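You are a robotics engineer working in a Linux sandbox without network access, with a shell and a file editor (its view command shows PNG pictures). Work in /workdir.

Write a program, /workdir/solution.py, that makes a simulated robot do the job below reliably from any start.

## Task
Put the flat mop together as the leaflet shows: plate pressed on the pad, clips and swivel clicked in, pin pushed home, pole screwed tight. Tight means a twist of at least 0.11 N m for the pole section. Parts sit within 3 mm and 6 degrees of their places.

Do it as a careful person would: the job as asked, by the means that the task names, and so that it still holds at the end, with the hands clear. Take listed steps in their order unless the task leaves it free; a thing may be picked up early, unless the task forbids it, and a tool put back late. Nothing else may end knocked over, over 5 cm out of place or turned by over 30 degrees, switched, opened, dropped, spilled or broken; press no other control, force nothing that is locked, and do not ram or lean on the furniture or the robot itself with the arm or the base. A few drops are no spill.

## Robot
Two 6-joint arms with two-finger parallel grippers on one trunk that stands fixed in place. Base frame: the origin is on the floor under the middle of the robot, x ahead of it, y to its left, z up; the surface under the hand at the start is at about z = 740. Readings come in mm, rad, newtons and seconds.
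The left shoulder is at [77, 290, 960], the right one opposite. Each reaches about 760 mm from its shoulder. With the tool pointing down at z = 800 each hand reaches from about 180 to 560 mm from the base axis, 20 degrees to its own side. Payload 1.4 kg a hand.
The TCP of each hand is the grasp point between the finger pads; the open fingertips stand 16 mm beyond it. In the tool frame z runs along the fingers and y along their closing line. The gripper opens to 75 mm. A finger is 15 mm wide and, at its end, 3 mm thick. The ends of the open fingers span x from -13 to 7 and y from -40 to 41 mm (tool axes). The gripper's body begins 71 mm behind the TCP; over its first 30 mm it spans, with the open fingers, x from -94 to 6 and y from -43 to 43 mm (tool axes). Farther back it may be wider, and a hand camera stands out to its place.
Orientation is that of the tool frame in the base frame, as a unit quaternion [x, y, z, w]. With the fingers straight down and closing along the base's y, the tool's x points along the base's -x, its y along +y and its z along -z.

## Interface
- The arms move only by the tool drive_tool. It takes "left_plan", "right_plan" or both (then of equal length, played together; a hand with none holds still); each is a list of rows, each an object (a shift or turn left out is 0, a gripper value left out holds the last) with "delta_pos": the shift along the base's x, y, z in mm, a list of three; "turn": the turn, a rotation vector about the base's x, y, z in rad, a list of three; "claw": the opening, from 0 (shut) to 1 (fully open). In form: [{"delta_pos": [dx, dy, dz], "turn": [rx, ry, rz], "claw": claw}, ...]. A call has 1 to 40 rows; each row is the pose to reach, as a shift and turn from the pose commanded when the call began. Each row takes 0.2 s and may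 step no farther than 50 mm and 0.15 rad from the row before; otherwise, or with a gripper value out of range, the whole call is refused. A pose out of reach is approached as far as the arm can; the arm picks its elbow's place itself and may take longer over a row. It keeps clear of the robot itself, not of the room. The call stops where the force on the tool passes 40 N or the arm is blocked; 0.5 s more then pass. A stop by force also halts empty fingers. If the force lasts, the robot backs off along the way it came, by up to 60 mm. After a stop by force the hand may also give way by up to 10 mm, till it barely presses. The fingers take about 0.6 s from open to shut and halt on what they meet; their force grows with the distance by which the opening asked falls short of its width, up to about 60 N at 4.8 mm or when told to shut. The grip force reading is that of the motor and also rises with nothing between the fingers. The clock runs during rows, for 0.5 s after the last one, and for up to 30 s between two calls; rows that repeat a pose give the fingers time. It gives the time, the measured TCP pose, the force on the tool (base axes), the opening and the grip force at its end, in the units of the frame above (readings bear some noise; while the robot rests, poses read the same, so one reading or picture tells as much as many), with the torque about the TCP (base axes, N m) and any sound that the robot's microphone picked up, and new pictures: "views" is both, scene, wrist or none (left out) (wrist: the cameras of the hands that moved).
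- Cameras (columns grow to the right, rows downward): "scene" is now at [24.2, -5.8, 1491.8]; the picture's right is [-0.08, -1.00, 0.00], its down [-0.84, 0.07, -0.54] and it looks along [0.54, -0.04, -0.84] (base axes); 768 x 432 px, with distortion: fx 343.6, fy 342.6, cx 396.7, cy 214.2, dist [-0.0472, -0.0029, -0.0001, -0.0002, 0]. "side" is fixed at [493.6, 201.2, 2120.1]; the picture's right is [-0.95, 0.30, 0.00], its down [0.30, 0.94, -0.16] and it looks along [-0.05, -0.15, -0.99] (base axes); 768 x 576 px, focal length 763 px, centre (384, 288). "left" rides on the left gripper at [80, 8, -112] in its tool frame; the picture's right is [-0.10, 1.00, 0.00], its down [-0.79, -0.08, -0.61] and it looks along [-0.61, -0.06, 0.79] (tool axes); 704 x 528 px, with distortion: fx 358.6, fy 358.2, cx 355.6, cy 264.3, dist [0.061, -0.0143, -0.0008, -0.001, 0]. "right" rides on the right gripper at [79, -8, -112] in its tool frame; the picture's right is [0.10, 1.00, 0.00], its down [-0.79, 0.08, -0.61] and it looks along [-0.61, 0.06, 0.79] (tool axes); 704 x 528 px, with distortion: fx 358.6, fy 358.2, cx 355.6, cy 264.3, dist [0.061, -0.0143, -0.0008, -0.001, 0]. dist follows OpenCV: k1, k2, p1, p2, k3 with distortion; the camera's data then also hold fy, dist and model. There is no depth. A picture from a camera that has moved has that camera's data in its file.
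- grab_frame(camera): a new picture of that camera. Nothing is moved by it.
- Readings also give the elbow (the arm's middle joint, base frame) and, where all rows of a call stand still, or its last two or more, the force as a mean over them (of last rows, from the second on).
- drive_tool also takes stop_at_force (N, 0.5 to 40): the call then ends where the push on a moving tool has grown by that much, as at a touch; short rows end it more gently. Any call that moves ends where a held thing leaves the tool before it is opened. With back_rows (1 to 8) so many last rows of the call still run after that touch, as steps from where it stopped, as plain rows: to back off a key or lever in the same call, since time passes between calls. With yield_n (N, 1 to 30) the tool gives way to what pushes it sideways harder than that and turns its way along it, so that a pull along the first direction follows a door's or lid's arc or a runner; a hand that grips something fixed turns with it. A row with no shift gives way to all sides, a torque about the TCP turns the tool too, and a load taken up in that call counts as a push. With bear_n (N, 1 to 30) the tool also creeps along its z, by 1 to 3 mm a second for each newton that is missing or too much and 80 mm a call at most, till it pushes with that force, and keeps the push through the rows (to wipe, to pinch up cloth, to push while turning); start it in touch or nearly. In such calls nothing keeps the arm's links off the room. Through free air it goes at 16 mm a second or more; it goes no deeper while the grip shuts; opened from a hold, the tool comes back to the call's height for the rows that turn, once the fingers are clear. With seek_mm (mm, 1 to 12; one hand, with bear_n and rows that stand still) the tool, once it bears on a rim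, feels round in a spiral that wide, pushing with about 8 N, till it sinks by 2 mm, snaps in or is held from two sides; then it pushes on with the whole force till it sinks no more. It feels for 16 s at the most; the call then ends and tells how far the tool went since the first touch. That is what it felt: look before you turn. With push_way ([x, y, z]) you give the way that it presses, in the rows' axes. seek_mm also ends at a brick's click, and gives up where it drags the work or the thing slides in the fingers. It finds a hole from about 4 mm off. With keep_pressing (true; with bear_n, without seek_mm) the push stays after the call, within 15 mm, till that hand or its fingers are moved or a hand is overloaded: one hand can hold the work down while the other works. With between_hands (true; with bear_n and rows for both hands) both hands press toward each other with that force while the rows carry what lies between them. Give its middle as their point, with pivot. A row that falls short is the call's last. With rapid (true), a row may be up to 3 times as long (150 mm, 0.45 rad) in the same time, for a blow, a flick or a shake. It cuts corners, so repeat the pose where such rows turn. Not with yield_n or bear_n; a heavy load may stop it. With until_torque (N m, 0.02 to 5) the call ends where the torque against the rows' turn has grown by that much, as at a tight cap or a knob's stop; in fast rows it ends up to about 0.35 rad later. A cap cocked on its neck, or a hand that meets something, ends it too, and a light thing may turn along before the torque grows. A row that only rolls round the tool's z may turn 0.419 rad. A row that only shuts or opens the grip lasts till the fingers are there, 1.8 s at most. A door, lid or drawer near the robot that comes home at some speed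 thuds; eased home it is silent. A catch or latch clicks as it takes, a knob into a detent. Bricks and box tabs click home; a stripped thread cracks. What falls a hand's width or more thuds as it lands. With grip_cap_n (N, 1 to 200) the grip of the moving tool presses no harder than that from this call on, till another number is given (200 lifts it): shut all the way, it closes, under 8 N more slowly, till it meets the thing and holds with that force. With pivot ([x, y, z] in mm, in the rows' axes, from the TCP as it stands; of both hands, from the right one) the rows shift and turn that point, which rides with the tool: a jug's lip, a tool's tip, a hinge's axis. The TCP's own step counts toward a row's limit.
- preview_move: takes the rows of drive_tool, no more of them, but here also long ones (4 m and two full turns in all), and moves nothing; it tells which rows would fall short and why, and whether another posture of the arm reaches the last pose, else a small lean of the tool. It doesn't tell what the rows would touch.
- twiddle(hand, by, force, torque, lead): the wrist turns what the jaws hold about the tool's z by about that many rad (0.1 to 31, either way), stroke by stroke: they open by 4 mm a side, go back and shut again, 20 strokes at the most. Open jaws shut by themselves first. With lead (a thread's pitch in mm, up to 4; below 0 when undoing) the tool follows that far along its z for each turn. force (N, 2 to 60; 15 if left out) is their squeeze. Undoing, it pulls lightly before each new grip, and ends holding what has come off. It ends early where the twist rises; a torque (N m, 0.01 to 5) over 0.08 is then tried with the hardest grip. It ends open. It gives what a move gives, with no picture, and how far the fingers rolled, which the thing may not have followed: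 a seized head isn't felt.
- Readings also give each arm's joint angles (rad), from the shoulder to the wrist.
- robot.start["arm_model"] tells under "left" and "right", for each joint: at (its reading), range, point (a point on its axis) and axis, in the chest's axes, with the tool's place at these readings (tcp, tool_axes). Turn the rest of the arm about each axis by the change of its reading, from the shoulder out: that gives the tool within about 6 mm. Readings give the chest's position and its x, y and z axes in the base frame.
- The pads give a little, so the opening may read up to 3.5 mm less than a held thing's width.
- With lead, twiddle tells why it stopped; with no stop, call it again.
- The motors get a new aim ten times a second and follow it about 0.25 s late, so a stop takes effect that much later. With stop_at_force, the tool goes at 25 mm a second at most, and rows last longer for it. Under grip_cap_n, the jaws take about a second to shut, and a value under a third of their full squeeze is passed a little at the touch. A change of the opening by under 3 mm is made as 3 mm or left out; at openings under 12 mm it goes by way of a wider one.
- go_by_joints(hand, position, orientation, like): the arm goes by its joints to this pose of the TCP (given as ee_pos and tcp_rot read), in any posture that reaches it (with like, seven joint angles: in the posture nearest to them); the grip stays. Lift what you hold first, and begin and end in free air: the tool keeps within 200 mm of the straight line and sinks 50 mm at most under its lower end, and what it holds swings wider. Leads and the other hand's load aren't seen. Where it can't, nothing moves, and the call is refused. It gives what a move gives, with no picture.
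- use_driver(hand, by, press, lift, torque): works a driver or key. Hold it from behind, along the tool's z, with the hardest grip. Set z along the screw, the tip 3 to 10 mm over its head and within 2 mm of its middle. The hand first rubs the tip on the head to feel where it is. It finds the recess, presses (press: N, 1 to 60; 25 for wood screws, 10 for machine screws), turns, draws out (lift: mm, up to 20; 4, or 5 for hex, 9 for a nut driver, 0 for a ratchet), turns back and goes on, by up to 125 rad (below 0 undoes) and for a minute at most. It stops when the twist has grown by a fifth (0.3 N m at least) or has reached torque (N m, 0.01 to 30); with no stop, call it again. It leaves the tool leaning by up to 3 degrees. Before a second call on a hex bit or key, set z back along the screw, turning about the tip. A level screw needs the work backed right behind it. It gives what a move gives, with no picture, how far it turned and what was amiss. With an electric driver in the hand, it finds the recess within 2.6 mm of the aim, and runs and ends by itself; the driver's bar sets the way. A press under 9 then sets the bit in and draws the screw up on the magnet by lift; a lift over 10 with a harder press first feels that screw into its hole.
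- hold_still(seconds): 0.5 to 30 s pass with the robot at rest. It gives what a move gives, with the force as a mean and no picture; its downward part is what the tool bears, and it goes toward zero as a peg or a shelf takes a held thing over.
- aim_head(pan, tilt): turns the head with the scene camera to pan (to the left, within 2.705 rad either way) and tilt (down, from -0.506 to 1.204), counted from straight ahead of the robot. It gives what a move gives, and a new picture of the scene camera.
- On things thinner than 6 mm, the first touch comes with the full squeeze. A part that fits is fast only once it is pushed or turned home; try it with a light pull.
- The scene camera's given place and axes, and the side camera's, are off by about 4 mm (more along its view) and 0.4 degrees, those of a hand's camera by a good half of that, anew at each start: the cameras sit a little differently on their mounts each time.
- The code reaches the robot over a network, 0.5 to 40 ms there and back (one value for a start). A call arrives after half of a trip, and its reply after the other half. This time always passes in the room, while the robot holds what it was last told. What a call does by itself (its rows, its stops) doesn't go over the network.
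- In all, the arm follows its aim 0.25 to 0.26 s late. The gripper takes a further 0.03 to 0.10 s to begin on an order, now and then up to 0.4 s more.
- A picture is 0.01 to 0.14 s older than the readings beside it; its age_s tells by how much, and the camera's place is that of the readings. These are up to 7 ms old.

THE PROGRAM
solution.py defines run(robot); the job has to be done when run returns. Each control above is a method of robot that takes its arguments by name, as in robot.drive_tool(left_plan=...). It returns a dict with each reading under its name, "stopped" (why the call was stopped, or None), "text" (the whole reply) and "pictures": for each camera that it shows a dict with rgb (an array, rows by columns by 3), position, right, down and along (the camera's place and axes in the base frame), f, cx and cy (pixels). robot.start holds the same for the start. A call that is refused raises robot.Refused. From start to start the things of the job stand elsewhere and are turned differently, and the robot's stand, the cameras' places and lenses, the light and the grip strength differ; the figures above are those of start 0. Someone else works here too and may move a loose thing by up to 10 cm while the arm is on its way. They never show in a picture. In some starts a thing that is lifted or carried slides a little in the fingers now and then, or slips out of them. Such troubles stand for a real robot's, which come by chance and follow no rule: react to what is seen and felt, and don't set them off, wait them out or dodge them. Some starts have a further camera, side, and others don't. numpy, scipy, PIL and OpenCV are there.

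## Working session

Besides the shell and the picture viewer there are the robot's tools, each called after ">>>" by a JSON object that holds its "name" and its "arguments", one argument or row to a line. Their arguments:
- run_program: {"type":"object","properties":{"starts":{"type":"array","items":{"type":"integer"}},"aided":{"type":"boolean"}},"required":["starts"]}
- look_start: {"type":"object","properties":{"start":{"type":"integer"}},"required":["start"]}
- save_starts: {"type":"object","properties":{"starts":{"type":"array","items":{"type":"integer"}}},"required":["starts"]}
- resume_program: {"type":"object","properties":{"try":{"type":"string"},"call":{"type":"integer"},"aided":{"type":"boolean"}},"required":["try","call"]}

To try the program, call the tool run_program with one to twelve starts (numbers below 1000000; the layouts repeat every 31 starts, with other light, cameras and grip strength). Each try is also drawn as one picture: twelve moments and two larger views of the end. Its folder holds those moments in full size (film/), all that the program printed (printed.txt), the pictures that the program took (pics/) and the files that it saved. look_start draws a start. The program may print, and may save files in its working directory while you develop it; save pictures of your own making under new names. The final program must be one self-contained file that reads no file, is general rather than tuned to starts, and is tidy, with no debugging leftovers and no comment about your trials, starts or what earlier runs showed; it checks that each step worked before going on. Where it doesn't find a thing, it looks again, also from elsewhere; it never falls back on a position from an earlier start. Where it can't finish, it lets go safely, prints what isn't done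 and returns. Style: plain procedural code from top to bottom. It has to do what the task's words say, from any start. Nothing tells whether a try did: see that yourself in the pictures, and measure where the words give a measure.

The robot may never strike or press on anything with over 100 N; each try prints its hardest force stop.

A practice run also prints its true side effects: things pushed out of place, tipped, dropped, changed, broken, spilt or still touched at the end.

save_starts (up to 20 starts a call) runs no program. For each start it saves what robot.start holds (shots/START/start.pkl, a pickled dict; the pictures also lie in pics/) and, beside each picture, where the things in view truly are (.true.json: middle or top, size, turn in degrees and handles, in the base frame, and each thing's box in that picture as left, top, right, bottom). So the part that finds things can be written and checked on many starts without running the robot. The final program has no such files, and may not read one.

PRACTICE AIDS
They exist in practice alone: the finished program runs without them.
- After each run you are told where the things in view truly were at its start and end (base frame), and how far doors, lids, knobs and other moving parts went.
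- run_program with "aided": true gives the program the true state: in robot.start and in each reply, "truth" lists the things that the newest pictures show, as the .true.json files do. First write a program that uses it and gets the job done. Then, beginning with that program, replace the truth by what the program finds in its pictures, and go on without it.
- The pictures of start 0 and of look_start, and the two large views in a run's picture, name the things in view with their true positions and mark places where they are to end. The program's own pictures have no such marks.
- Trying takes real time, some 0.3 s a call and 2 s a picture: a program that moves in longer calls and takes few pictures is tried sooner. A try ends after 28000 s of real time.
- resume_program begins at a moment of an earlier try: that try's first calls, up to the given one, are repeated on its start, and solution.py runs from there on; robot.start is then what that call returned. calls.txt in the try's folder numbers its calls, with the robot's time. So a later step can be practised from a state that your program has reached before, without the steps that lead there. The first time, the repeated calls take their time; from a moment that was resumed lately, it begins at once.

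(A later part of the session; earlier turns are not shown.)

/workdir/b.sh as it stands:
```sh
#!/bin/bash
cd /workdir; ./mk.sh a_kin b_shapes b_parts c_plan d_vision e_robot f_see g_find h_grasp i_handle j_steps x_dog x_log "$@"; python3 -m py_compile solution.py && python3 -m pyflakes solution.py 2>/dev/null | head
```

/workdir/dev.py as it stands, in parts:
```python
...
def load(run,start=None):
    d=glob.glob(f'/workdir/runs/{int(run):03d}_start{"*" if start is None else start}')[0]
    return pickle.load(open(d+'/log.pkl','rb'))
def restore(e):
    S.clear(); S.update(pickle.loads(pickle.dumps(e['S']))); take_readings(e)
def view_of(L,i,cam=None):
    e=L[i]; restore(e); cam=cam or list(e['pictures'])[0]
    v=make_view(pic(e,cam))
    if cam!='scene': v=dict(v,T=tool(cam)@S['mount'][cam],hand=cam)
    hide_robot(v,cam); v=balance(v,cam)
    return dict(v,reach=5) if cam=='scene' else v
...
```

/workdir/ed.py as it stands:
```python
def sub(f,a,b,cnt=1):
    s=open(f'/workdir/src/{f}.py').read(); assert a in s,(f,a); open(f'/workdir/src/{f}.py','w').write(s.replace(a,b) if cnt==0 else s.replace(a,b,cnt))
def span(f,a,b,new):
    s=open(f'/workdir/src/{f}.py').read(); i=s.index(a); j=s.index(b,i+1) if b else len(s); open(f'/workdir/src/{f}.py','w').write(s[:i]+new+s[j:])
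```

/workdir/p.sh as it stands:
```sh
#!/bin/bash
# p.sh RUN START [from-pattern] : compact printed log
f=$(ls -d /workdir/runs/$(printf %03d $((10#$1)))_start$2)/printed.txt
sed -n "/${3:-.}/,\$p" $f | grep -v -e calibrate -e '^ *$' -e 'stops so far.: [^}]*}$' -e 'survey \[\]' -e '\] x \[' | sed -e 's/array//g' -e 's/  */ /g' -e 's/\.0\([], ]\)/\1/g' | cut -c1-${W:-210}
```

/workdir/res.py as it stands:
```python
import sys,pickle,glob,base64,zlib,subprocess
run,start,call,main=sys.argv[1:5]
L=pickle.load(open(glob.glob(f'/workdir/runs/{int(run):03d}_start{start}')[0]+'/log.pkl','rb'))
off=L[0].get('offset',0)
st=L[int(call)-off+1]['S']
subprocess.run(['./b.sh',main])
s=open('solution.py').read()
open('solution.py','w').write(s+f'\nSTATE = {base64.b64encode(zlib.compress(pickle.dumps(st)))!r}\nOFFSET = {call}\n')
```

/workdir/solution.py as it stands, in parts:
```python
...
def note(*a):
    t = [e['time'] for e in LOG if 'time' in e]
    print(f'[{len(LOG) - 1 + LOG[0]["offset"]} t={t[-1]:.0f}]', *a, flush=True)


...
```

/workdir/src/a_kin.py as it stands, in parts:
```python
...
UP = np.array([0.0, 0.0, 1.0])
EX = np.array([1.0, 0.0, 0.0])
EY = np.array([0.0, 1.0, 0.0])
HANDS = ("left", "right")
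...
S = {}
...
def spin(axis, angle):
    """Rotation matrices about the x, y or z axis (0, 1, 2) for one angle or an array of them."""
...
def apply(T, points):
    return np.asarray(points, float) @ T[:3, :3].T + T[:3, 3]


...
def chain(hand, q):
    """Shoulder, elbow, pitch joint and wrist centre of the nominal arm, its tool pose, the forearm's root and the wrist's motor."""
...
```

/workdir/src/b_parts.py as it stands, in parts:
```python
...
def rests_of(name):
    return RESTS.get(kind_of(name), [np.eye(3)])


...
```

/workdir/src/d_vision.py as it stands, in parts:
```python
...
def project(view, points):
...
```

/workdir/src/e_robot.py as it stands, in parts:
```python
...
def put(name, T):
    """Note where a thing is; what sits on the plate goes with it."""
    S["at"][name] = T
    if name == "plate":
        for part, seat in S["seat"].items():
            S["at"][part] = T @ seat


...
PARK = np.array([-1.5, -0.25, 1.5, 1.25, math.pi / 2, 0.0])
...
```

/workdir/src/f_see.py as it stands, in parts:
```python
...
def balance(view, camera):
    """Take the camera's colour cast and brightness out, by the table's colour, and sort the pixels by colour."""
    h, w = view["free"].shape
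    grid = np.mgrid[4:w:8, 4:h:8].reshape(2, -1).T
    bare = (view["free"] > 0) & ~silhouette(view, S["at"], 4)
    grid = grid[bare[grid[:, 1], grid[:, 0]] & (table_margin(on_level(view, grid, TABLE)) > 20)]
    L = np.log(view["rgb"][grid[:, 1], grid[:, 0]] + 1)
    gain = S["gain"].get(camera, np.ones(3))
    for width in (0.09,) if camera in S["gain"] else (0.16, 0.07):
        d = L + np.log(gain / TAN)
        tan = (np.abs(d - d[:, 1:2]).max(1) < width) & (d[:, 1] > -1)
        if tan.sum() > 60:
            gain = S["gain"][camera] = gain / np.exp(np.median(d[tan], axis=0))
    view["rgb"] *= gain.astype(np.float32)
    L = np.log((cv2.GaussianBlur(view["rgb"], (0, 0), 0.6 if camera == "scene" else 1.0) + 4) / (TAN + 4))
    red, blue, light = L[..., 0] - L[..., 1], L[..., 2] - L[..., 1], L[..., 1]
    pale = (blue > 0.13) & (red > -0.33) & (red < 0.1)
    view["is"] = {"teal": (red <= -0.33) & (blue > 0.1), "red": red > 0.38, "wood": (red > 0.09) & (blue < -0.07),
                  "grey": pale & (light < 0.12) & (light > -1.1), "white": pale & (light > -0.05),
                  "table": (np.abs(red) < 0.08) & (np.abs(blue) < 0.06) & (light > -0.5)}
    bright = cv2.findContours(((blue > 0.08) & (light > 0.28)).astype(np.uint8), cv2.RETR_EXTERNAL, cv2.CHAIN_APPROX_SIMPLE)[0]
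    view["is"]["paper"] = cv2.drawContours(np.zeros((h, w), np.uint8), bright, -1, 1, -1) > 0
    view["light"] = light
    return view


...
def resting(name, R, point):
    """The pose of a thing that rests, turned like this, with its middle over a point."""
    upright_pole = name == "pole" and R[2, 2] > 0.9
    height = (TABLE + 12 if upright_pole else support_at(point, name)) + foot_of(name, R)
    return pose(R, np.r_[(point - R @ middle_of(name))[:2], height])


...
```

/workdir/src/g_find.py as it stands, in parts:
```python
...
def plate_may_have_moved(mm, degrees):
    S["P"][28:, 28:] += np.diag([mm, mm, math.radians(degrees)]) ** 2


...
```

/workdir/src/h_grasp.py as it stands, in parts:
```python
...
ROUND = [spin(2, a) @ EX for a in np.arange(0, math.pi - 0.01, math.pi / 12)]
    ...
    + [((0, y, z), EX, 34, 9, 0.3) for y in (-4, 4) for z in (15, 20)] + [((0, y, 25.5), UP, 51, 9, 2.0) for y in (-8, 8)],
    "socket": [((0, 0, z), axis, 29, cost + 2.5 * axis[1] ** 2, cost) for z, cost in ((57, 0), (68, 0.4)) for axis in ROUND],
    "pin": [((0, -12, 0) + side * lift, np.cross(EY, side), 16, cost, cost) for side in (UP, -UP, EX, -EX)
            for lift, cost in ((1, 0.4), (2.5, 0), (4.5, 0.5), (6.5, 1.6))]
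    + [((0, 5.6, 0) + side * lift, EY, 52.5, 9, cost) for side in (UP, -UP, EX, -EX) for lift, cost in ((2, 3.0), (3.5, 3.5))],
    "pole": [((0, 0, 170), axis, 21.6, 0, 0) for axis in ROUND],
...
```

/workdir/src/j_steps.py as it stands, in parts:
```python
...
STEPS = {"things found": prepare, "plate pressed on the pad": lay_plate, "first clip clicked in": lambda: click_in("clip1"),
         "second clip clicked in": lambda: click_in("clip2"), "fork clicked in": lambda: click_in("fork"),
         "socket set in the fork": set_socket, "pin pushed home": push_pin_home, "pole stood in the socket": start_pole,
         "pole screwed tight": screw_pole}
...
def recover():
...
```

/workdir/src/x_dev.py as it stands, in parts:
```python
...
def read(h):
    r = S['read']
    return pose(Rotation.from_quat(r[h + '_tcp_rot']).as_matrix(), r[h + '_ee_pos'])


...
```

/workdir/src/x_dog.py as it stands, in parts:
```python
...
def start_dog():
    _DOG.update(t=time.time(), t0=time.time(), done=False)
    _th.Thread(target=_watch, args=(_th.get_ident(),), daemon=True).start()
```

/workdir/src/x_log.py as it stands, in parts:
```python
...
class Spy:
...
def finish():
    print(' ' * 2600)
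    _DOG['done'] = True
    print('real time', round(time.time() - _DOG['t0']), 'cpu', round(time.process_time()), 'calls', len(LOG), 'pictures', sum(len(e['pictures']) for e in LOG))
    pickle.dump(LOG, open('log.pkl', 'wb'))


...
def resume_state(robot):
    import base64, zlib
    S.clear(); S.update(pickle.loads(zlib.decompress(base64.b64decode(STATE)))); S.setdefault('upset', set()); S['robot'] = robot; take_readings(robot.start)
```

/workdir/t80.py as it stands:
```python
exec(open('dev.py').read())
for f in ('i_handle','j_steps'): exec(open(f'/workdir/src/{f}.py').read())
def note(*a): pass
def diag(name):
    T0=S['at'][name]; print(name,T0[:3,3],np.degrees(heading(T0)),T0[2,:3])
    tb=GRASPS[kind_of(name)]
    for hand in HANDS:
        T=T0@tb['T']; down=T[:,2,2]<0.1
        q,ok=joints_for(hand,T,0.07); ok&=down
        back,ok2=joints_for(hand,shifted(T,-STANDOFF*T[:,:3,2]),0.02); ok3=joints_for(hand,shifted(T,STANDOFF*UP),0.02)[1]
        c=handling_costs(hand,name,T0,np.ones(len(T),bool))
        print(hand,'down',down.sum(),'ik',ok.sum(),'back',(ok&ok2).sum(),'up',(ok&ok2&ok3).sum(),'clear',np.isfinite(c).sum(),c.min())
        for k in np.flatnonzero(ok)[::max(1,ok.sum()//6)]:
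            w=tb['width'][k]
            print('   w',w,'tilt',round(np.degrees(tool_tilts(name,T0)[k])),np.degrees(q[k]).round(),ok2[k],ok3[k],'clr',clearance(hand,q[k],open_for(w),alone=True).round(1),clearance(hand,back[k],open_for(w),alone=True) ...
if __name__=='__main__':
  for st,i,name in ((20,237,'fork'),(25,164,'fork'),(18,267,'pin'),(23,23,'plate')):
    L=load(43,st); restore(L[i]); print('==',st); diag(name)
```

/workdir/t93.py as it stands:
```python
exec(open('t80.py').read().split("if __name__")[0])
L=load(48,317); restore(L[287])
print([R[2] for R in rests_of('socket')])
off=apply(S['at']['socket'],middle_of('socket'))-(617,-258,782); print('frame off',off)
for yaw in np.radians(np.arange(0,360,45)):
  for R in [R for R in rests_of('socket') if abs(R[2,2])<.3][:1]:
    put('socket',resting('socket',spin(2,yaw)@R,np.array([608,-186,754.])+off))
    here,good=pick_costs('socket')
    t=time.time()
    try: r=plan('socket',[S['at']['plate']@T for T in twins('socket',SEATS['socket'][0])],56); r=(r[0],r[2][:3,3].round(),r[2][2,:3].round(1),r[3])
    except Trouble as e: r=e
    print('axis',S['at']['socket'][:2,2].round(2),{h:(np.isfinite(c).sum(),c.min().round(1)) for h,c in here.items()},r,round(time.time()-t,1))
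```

View /workdir/v/a.png

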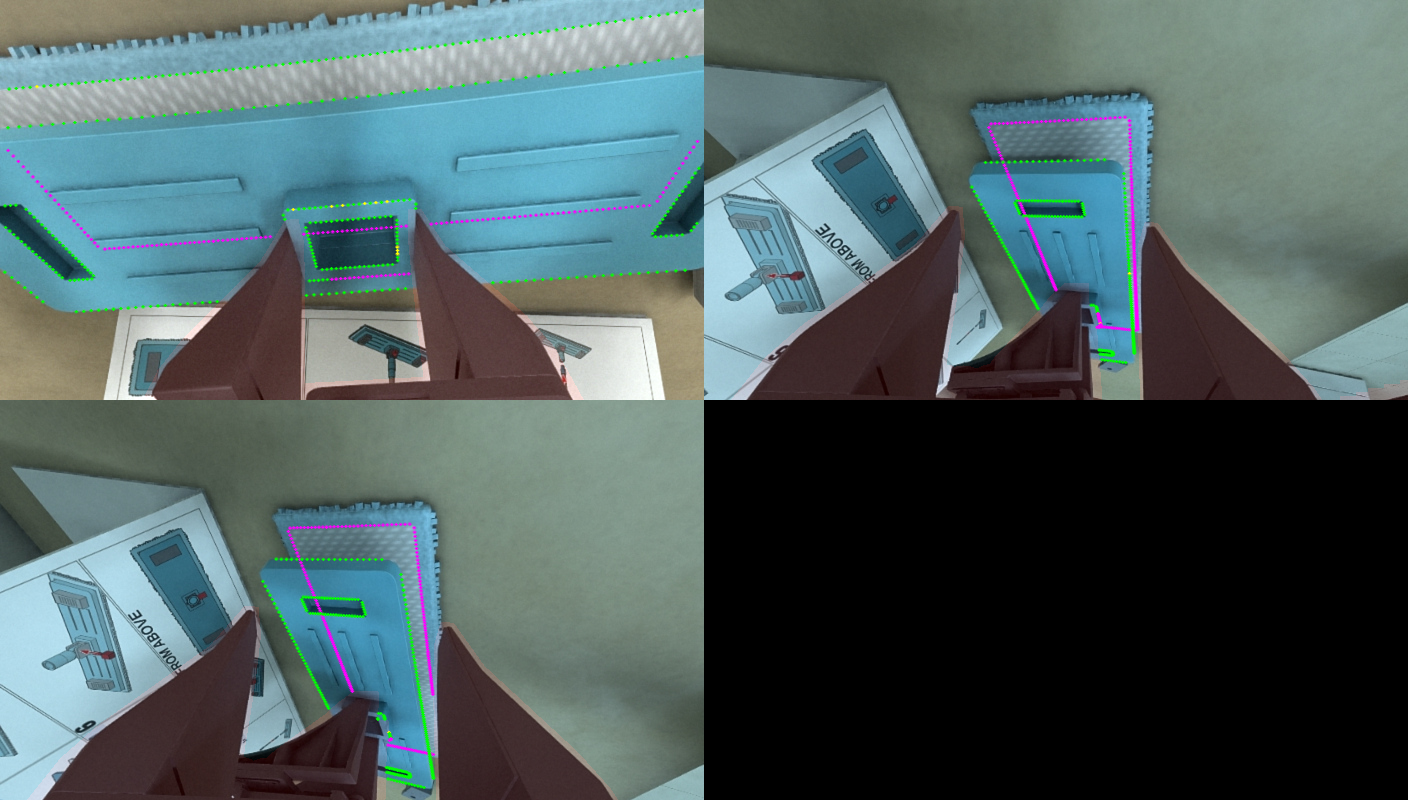

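```bash
cd /workdir; sed -n '/^def find_edges/,/^def edge_jacobian/p' src/d_vision.py; grep -n "^COLOURS\|^HUES\|^CONTRAST" -A4 src/d_vision.py | head -12; grep -n '"socket"' -A3 src/b_parts.py | head -8; grep -n "^ROUND" src/*.py; sed -n '/^def open_for/,/^def floor_under/p' src/h_grasp.py | head -8; cat > t94.py <<'EOF'
exec(open('t80.py').read().split("if __name__")[0])
L=load(48,317); restore(L[287])
for yaw in (0,math.pi):
    put('socket',resting('socket',spin(2,yaw)@rests_of('socket')[1],np.array([606,-182,754.])))
    diag('socket')
L=load(48,312)
for i in (74,71,73):
    v=view_of(L,i); T=S['at']['pad']
    out=[]
    for p in ((160,0,9),(171,0,9),(150,42,9),(150,53,9),(150,-42,9),(150,-53,9),(-160,0,9),(-171,0,9),(0,42,9),(0,53,9),(0,-42,9),(0,-53,9)):
        u=project(v,apply(T,[p]))[0].round().astype(int)
        if 3<u[0]<700 and 3<u[1]<524: out.append((p[:2],v['rgb'][u[1]-1:u[1]+2,u[0]-1:u[0]+2].mean((0,1)).round().astype(int).tolist()))
    print(i,S['gain'][v['hand']],out)
EOF
timeout 200 python3 t94.py | cut -c1-420
```

```text
def find_edges(view, colour, uv, normal, kind, reach):
    """For each sample the offset of the best edge along its normal (px), and that edge's quality (0 to 1)."""
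    s = np.arange(-reach - 3.0, reach + 3.01, 0.5)
    along = normal[:, ::-1] * (1, -1)
    grid = (uv[:, None] + normal[:, None] * s[None, :, None]).astype(np.float32)
    profile = sum(cv2.remap(view["rgb"], grid + (k * along[:, None]).astype(np.float32), None, cv2.INTER_LINEAR,
                            borderMode=cv2.BORDER_REPLICATE) for k in (-1.5, -0.5, 0.5, 1.5)) / 4
    n = len(s)
    inside, outside = profile[:, 1:n - 9], profile[:, 9:n - 1]
    step = profile[:, 3:n - 7] - profile[:, 7:n - 3]
    light = (inside.mean(2) + outside.mean(2)) / 2 + 15
    low, high = TINTS[colour]
    own = tint(inside)
    belongs = np.exp(-(np.maximum(0, np.maximum(low - own, own - high)) / 0.05) ** 2)
    change = own - tint(outside)
    if colour == "teal":
        change = np.maximum(change, 0)
    elif (kind == BORDER).any():
        change, belongs = np.minimum(change, 0), np.exp(-(np.maximum(0, np.maximum(-0.03 - own, own - 0.07)) / 0.04) ** 2)
    hue_step = ((step[..., 1] + step[..., 2]) / 2 - step[..., 0]) / light * np.sign(change)
    outline = np.maximum(hue_step, 0) * np.clip(np.abs(change) / 0.08, 0, 1)
    if colour == "grey":
        shaded = (inside.mean(2) < 70) & (own > -0.07) & (own < 0.2)
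        backdrop = (outside.mean(2) > 160) | (tint(outside) < -0.04) | (tint(outside) > 0.17) | (tint(outside) < 0.02) & (outside.mean(2) > 100)
        outline += 0.2 * np.maximum(-step.mean(2) / light, 0) * (shaded & backdrop)
        belongs = np.maximum(belongs, shaded)
    belongs = belongs * cv2.remap(view["free"], grid[:, 5:n - 5].copy(), None, cv2.INTER_NEAREST)
    response = np.where((kind == RIM)[:, None], np.maximum(step.mean(2) / light * (-1 if colour == "dark" else 1), 0), outline)
    mid = response[:, 1:-1]
    peak = (mid >= response[:, :-2]) & (mid > response[:, 2:])
    at = s[6:n - 6]
    strength = mid * belongs[:, 1:-1] * peak
    best = (np.sqrt(strength) * np.exp(-0.7 * (at / reach) ** 2)).argmax(1)
    rows = np.arange(len(uv))
    a, b, c = (response[rows, best + k] for k in range(3))
    offset = at[best] + 0.25 * np.clip((a - c) / np.minimum(a - 2 * b + c, -1e-6), -1, 1)
    return offset, np.clip((strength[rows, best] - 0.035) / 0.07, 0, 1)


def belief(mm, degrees, R=None):
    """The information matrix for these uncertainties along and about the axes R."""
    W = np.diag(1 / np.r_[np.ones(3) * mm, np.radians(np.ones(3) * degrees)] ** 2)
    B = np.kron(np.eye(2), np.eye(3) if R is None else R)
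    return B @ W @ B.T


def edge_jacobian(view, X, normal, origin):
16:    "socket": shape("teal", box((-13, -6, 0), (13, 6, 28), 0.5), cone(28, 40, 7, 14.5), ring((0, 0, 84), UP, 9.2, RIM, 24),
17-                    cylinder((0, 0, 40), (0, 0, 84), 14.5, (0, 1), 0.8), ring((0, 6, 14), EY, 4.2, RIM, 16),
18-                    ring((0, -6, 14), -EY, 4.2, RIM, 16)),
19-    "pin": shape("red", box((-7.8, -20.8, -7.8), (7.8, 0, 7.8), 2.5), cylinder((0, 0, 0), (0, 29.5, 0), 3.85, (0, 0)),
--
33:RESTS = {"clip": [np.eye(3), spin(1, 1.03), spin(1, QUARTER), spin(1, math.pi)], "socket": [np.eye(3), spin(0, QUARTER), spin(1, QUARTER)],
34-         "fork": [spin(0, QUARTER), np.eye(3), spin(1, QUARTER), spin(0, math.pi)], "pole": [np.eye(3), spin(0, QUARTER)],
35-         "pin": [np.eye(3), spin(0, -0.17), spin(0, QUARTER)]}
src/h_grasp.py:7:ROUND = [spin(2, a) @ EX for a in np.arange(0, math.pi - 0.01, math.pi / 12)]
def open_for(width):
    return min(75.0, width + SPARE)


def floor_under(name, place):
socket [ 606.   -139.93  754.5 ] 0.0 [0. 1. 0.]
left down 1028 ik 36 back 36 up 36 clear 0 inf
   w 29 tilt 76 [ 35.  94.  32. -19.  48. -55.] True True clr [-34.9] [-24.1] wrist [542. -38. 828.]
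   w 29 tilt 67 [ 45.  88.  40. -16.  87. -67.] True True clr [-21.2] [-12.7] wrist [ 475. -110.  838.]
   w 29 tilt 80 [ 43.  92.  47. -40.  79. -77.] True True clr [-30.] [-18.9] wrist [473. -83. 795.]
   w 29 tilt 90 [ 40. 104.  35. -49.  67. -87.] True True clr [-55.2] [-55.2] wrist [488. -59. 757.]
   w 29 tilt 71 [ 43.  90.  40. -21.  76. -67.] True True clr [-22.6] [-8.9] wrist [488. -94. 830.]
   w 29 tilt 80 [ 44.  95.  41. -37.  79. -77.] True True clr [-30.1] [-22.8] wrist [473. -94. 795.]
right down 1028 ik 214 back 204 up 204 clear 0 inf
   w 29 tilt 15 [ 7. 62. 64. 40. 92. 97.] True True clr [-26.3] [-24.6] wrist [ 562. -239.  922.]
   w 29 tilt 36 [ 11.  51.  90.   6.  76. -80.] True True clr [-20.2] [-22.6] wrist [ 518. -213.  908.]
   w 29 tilt 61 [ 24.  60. 102. -37. 121. -76.] True True clr [-30.4] [-14.8] wrist [ 466. -121.  836.]
   w 29 tilt 90 [ 27.  84.  88. -82. 138. -90.] False True clr [-41.] [-41.] wrist [460. -94. 755.]
   w 29 tilt 48 [  2.  54.  89.   6.  51. -88.] True True clr [-34.6] [-21.8] wrist [ 526. -284.  893.]
   w 29 tilt 61 [ 12.  55. 115. -48. 111.  96.] True True clr [-27.1] [-24.5] wrist [ 453. -219.  843.]
   w 29 tilt 90 [ -8.  86.  80. -76.  33.  90.] True True clr [-41.] [-41.] wrist [ 529. -367.  754.]
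socket [ 606.   -224.07  754.5 ] 180.0 [0. 1. 0.]
left down 1028 ik 87 back 86 up 86 clear 0 inf
   w 29 tilt 90 [ 34.  99.  45. -55.  51. -87.] True True clr [-55.] [-50.6] wrist [512.  -9. 756.]
   w 29 tilt 79 [ 44.  87.  56. -43.  89. -77.] True True clr [-30.6] [-14.] wrist [458. -80. 799.]
   w 29 tilt 64 [ 45.  84.  46. -15.  97. -66.] True True clr [-20.9] [-10.4] wrist [ 465. -109.  843.]
   w 29 tilt 90 [ 37.  95.  54. -60.  64. -87.] True True clr [-55.2] [-49.2] wrist [488. -18. 756.]
   w 29 tilt 79 [ 43.  85.  61. -45.  89. -77.] True True clr [-28.2] [-14.] wrist [458. -69. 799.]
   w 29 tilt 67 [ 42.  79.  60. -27.  84. -68.] True True clr [-15.3] [-2.5] wrist [474. -69. 838.]
   w 29 tilt 73 [ 31.  87.  39. -13.  40. -47.] True True clr [-42.7] [-29.4] wrist [562.   3. 844.]
right down 1028 ik 199 back 194 up 194 clear 0 inf
   w 29 tilt 90 [ -3.  86.  81. -77.  37.  90.] True True clr [-41.] [-41.] wrist [ 529. -326.  754.]
   w 29 tilt 71 [ -3.  73.  86. -37.  38.  88.] True True clr [-43.1] [-33.] wrist [ 540. -326.  793.]
   w 29 tilt 36 [ 18.  56.  79.  23. 119. 108.] True True clr [-7.6] [21.1] wrist [ 518. -148.  909.]
   w 29 tilt 90 [ -2.  86.  82. -78.  39.  90.] True True clr [-41.] [-41.] wrist [ 530. -315.  755.]
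   w 29 tilt 67 [  0.  68.  96. -44.  51.  90.] True True clr [-33.] [-32.2] wrist [ 517. -299.  806.]
   w 29 tilt 36 [ 20.  57.  77.  25. 119. 110.] True True clr [-7.6] [27.4] wrist [ 518. -137.  909.]
   w 29 tilt 15 [ 21.  72.  42.  52.  96. -70.] True True clr [-0.6] [21.4] wrist [ 562. -111.  923.]
74 [1.2  1.27 1.36] [((160, 0), [95, 164, 186]), ((150, -42), [89, 157, 178]), ((150, -53), [90, 152, 171]), ((-160, 0), [91, 159, 180]), ((-171, 0), [102, 177, 199]), ((0, 42), [149, 157, 155]), ((0, 53), [118, 164, 179]), ((0, -42), [36, 73, 85]), ((0, -53), [35, 71, 85])]Traceback (most recent call last):
  File "/workdir/t94.py", line 13, in <module>
    print(i,S['gain'][v['hand']],out)
            ~~~~~~~~~^^^^^^^^^^^
KeyError: 'right'
```

```bash
cd /workdir && PYTHONPATH=. python3 - <<'EOF'
from ed import *
sub('f_see', 'else (0.16, 0.07):', 'else (np.inf, 0.16, 0.07):')
sub('h_grasp', '''for z, cost in ((57, 0), (68, 0.4)) for axis in ROUND],
''', '''for z, cost in ((57, 0), (68, 0.4)) for axis in ROUND]
    + [(50 * UP + lift * np.cross(UP, axis), axis, 29, 9, 2.0) for axis in ROUND for lift in (-5, 5)]
    + [((0, y, 12), EX, 26, np.inf, 2.0) for y in (-4, 0, 4)] + [((x, 0, 20), EY, 12, np.inf, 2.0) for x in (-7, 7)],
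''')
EOF
sed -i 's/if abs(R\[2,2\])<.3\]\[:1\]:/if abs(R[2,2])<.3]:/; s/np.arange(0,360,45)/np.arange(0,360,90)/' t93.py
cat > t95.py <<'EOF'
exec(open('t80.py').read().split("if __name__")[0])
for d in sorted(glob.glob('runs/04[48]_start*')):
    L=pickle.load(open(d+'/log.pkl','rb'))[:60]; out=[]
    for cam in ('scene','left','right'):
        i=next(i for i in range(1,60) if L[i]['call']=='grab_frame' and cam in L[i]['pictures'])
        old=L[i+1]['S']['gain'].get(cam); view_of(L,i,cam); new=S['gain'].get(cam)
        out.append(f"{cam} {'NONE' if old is None else np.abs(np.log(old/new)).max().round(3)} cast {np.log(new[[0,2]]/new[1]).round(2)}")
    print(d[5:],' | '.join(out)); del L
EOF
(timeout 250 python3 t93.py 2>&1 | tail -10) & (timeout 250 python3 t95.py 2>&1 | tail -16); wait; timeout 100 python3 t92.py | sed -n 3p
```

```text
044_start14 scene 0.0 cast [ 0.02 -0.01] | left 0.009 cast [-0.02  0.02] | right 0.0 cast [-0.01  0.04]
044_start18 scene 0.01 cast [-0.06  0.08] | left 0.0 cast [-0.07  0.1 ] | right 0.003 cast [-0.08  0.07]
044_start20 scene 0.008 cast [ 0.01 -0.01] | left 0.0 cast [-0.   -0.01] | right 0.0 cast [ 0.01 -0.03]
044_start23 scene 0.0 cast [-0.02  0.04] | left 0.013 cast [-0.07  0.07] | right 0.0 cast [-0.03  0.04]
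044_start25 scene 0.008 cast [0.01 0.04] | left 0.008 cast [-0.04  0.06] | right 0.012 cast [-0.03  0.06]
044_start26 scene 0.0 cast [-0.1  0.1] | left 0.009 cast [-0.07  0.06] | right 0.0 cast [-0.05  0.07]
044_start27 scene 0.0 cast [-0. -0.] | left 0.008 cast [-0.06  0.07] | right 0.01 cast [-0.    0.04]
044_start28 scene 0.007 cast [0.01 0.03] | left 0.008 cast [-0.02  0.05] | right 0.01 cast [-0.    0.03]
044_start29 scene 0.008 cast [-0.05  0.07] | left 0.0 cast [-0.05  0.02] | right 0.009 cast [-0.04  0.02]
044_start30 scene 0.011 cast [-0.06  0.1 ] | left 0.008 cast [-0.06  0.11] | right 0.0 cast [-0.06  0.08]
044_start31 scene 0.01 cast [-0.06  0.07] | left 0.0 cast [-0.07  0.09] | right 0.01 cast [-0.06  0.1 ]
044_start34 scene 0.0 cast [-0.04  0.07] | left 0.004 cast [-0.05  0.07] | right 0.0 cast [-0.04  0.07]
048_start312 scene 0.0 cast [-0.04  0.09] | left 0.011 cast [-0.05  0.07] | right NONE cast [ 0.2  -0.08]
048_start317 scene 0.0 cast [-0.09  0.12] | left 0.0 cast [-0.1   0.14] | right 0.003 cast [-0.09  0.1 ]
[array([0., 0., 1.]), array([0., 1., 0.]), array([-1.,  0.,  0.])]
frame off [-1.64  3.63 -0.01]
axis [ 0. -1.] {'left': (0, inf), 'right': (5, 2.5)} ('right', array([ 552., -420.,  754.]), array([0., 1., 0.]), False) 13.2
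axis [1. 0.] {'left': (0, inf), 'right': (6, 0.3)} ('right', array([ 390., -378.,  754.]), array([-1.,  0.,  0.]), False) 14.0
axis [ 1. -0.] {'left': (0, inf), 'right': (8, 0.3)} ('right', array([ 411., -424.,  754.]), array([0., 1., 0.]), False) 13.8
axis [0. 1.] {'left': (0, inf), 'right': (4, 2.7)} ('right', array([ 369., -344.,  754.]), array([-1.,  0.,  0.]), False) 13.3
axis [0. 1.] {'left': (0, inf), 'right': (4, 2.7)} ('right', array([ 546., -441.,  754.]), array([0., 1., 0.]), False) 13.5
axis [-1.  0.] {'left': (0, inf), 'right': (8, 0.1)} ('right', array([ 390., -300.,  740.]), array([0., 0., 1.]), False) 1.5
axis [-1.  0.] {'left': (0, inf), 'right': (9, 0.1)} ('right', array([434.,  16., 778.]), array([0., 0., 1.]), True) 0.4
axis [-0. -1.] {'left': (0, inf), 'right': (5, 2.5)} ('right', array([ 390., -422.,  754.]), array([-1.,  0.,  0.]), False) 13.3
0.8992017147214316 0.9314653093243267 322.286997026217 [-2.06 -0.54  1.16  0.11  0.05  0.41]
```

```bash
cd /workdir && cat > src/r3.py <<'EOF'


_run = run


def run(robot):
    start_dog(); robot = Spy(robot)
    def first(robot):
        resume_state(robot)
        for k in list(STEPS)[6:]: del STEPS[k]
        for hand in HANDS:
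            S['cmd'][hand], S['aim'][hand] = PARK, chain(hand, PARK)[4]
        S['upset'].add('socket'); S['busy'].clear(); plate_may_have_moved(3, 1)
        recover()
    globals().update(begin=first)
    try:
        _run(robot)
    finally:
        finish()
EOF
python3 res.py 48 317 282 r3
```

```text
(no output)
```

>>> {"name": "resume_program", "arguments": {
  "try": "047_start317",
  "call": 222,
  "aided": true
}}

```text
start 317: the program ran to its end; ended at 564 s after 61 calls; force stops 0; side effects: none; picture: runs/049_start317/film.png
truly, at the start (base frame, mm): mop pad middle [523.0, 58.0, 744.0], turned -83.0 degrees; mop plate middle [334.0, 76.0, 752.0], turned -90.0 degrees; pole socket middle [617.0, -258.0, 782.0], turned 143.0 degrees; hinge pin middle [350.0, -240.0, 748.0], turned 124.0 degrees; end clip middle [348.0, 302.0, 751.0], turned -155.0 degrees; end clip middle [484.0, 413.0, 751.0], turned 116.0 degrees; swivel fork middle [462.0, 308.0, 753.0], turned -179.0 degrees; pole section middle [499.0, -265.0, 885.0], turned -68.0 degrees; mop parts holder middle [484.0, -228.0, 758.0], turned -68.0 degrees
truly, at the end (base frame, mm): mop pad middle [435.0, 15.0, 744.0], turned -160.0 degrees; mop plate middle [435.0, 14.0, 761.0], turned -161.0 degrees; pole socket middle [435.0, 14.0, 819.0], turned -161.0 degrees; hinge pin middle [350.0, -240.0, 748.0], turned 124.0 degrees; end clip middle [562.0, 59.0, 764.0], turned -161.0 degrees; end clip middle [308.0, -30.0, 764.0], turned 19.0 degrees; swivel fork middle [435.0, 14.0, 778.0], turned -161.0 degrees; pole section middle [499.0, -265.0, 885.0], turned -68.0 degrees
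                                                                                                                                                                                                                                                                                                                                                                                                                                                                                                                                                                                                                                                                                                                                                                                                                                                                                                                                                                                                                                                                                                                                                                                                                                                                                                                                                                                                                                                                                                                                                                                                                                                                                                                                                                                                                                                                                                                                                                                                                                                                                                                                                                                                                                                                                                                                                                                                                                                                                                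                                                         
real time 242 cpu 34 calls 62 pictures 21
```

```bash
cd /workdir; W=170 ./p.sh 049 317 | grep -v "stroke\|route\|went on" | head -40; python3 final.py
```

```text
[283 t=375] look round {'leaflet': 0.92, 'holder': 0.53, 'pole': 0.61, 'socket': 0.49, 'pin': 0.7} {'socket'}
[283 t=375] STEP socket set in the fork
[289 t=394] examine socket 3 (0.89, 0.93, ([-0.56, -0.83, -0. ]), ([ 610.13, -186.33, 753.44])) <socket [608, -186, 754] 178 90>
[292 t=408] plan socket right relay 29 tilts [14.52 14.52] [ 390.89 -357.93 754.77]
[295 t=445] spot socket (0.92, 111, 9, ([-1.12, 2.44, -0.32, -0.14, -0.26, 0.25]))
[297 t=449] spot socket (0.91, 111, 9, ([-0.14, 0.26, 0.4 , -0.01, -0.18, -0.09]))
[298 t=452] at grasp [-0.24 -0.91 1.76 0.09 -0.1 -0.04]
[301 t=455] load socket 0.88 73 [-0.92 0.46 0.72 0.78 -0.41 0.22]
[304 t=469] load socket 0.83 69 [-0.09 0.18 -0.02 0.34 0.1 0.32]
[305 t=472] set down socket [-0.75 -0.12 -0.66 0. -0.15 -0.12]
[308 t=476] spot socket (0.91, 110, 9, ([ 0.92, 2.47, -0.17, -0.68, 0.31, 0.25]))
[308 t=476] plan socket right final 29 tilts [39.67 50. ] [432.53 18.38 777.5 ]
[310 t=480] spot socket (0.87, 107, 9, ([-1.35, 0.18, -2.8 , -0.01, 0.18, 0.35]))
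[312 t=484] spot socket (0.88, 107, 9, ([ 0.43, 0.26, 0.18, -0.13, 0.02, -0.15]))
[314 t=491] at grasp [ 1.04 -2.57 3.59 0.11 -0.15 -0.2 ]
[317 t=494] load socket 0.84 71 [ 0.71 -0.28 0.29 0.25 0. -0.25]
[320 t=505] load socket 0.85 70 [-0.71 0.7 1.13 0.7 -1.21 1.5 ]
[323 t=509] seat socket 0.85 0.82 [-3.01 2.25 34.42 0.11 0.32 -0.64] <plate [435, 14, 761] -161 0> <socket [432, 15, 854] -161 2>
[329 t=528] seat socket 0.8 0.81 [ 0.41 1.5 17.52 -0.05 -0.22 0.17] <plate [435, 14, 761] -161 0> <socket [435, 15, 838] -160 1>
[331 t=531] seat socket 0.79 0.81 [ 0.45 2.85 -0.59 0.99 -0.12 -0.49] <plate [435, 14, 761] -161 0> <socket [435, 15, 819] -160 1>
[331 t=531] insert socket 0 -0.6 2.9 [-0.9 -0.4 2.1]
[338 t=554] in seat socket 2 0.66 76 60.5 [ 0.01 0.62 -1.02 0.68 -0.19 -0.45] <plate [435, 14, 761] -161 0> <socket [435, 14, 819] -161 0>
The mop is put together.
real time 242 cpu 34 calls 62 pictures 21
unused top: ['run']
twice: []
lines 2928 longest 148 over150 0
```

```bash
cd /workdir && python3 final.py && python3 -m py_compile solution.py && grep -c "note(\|Spy\|pickle\|truth\|STATE" solution.py; cp solution.py final_v2.py; diff final_v1.py final_v2.py; ls runs | tail -4
```

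```text
unused top: ['run']
twice: []
lines 2928 longest 148 over150 0
0
1116c1116
<     for width in (0.09,) if camera in S["gain"] else (0.16, 0.07):
---
>     for width in (0.09,) if camera in S["gain"] else (np.inf, 0.16, 0.07):
1595c1595,1597
<     "socket": [((0, 0, z), axis, 29, cost + 2.5 * axis[1] ** 2, cost) for z, cost in ((57, 0), (68, 0.4)) for axis in ROUND],
---
>     "socket": [((0, 0, z), axis, 29, cost + 2.5 * axis[1] ** 2, cost) for z, cost in ((57, 0), (68, 0.4)) for axis in ROUND]
>     + [(50 * UP + lift * np.cross(UP, axis), axis, 29, 9, 2.0) for axis in ROUND for lift in (-5, 5)]
>     + [((0, y, 12), EX, 26, np.inf, 2.0) for y in (-4, 0, 4)] + [((x, 0, 20), EY, 12, np.inf, 2.0) for x in (-7, 7)],
047_start321
048_start312
048_start317
049_start317
```

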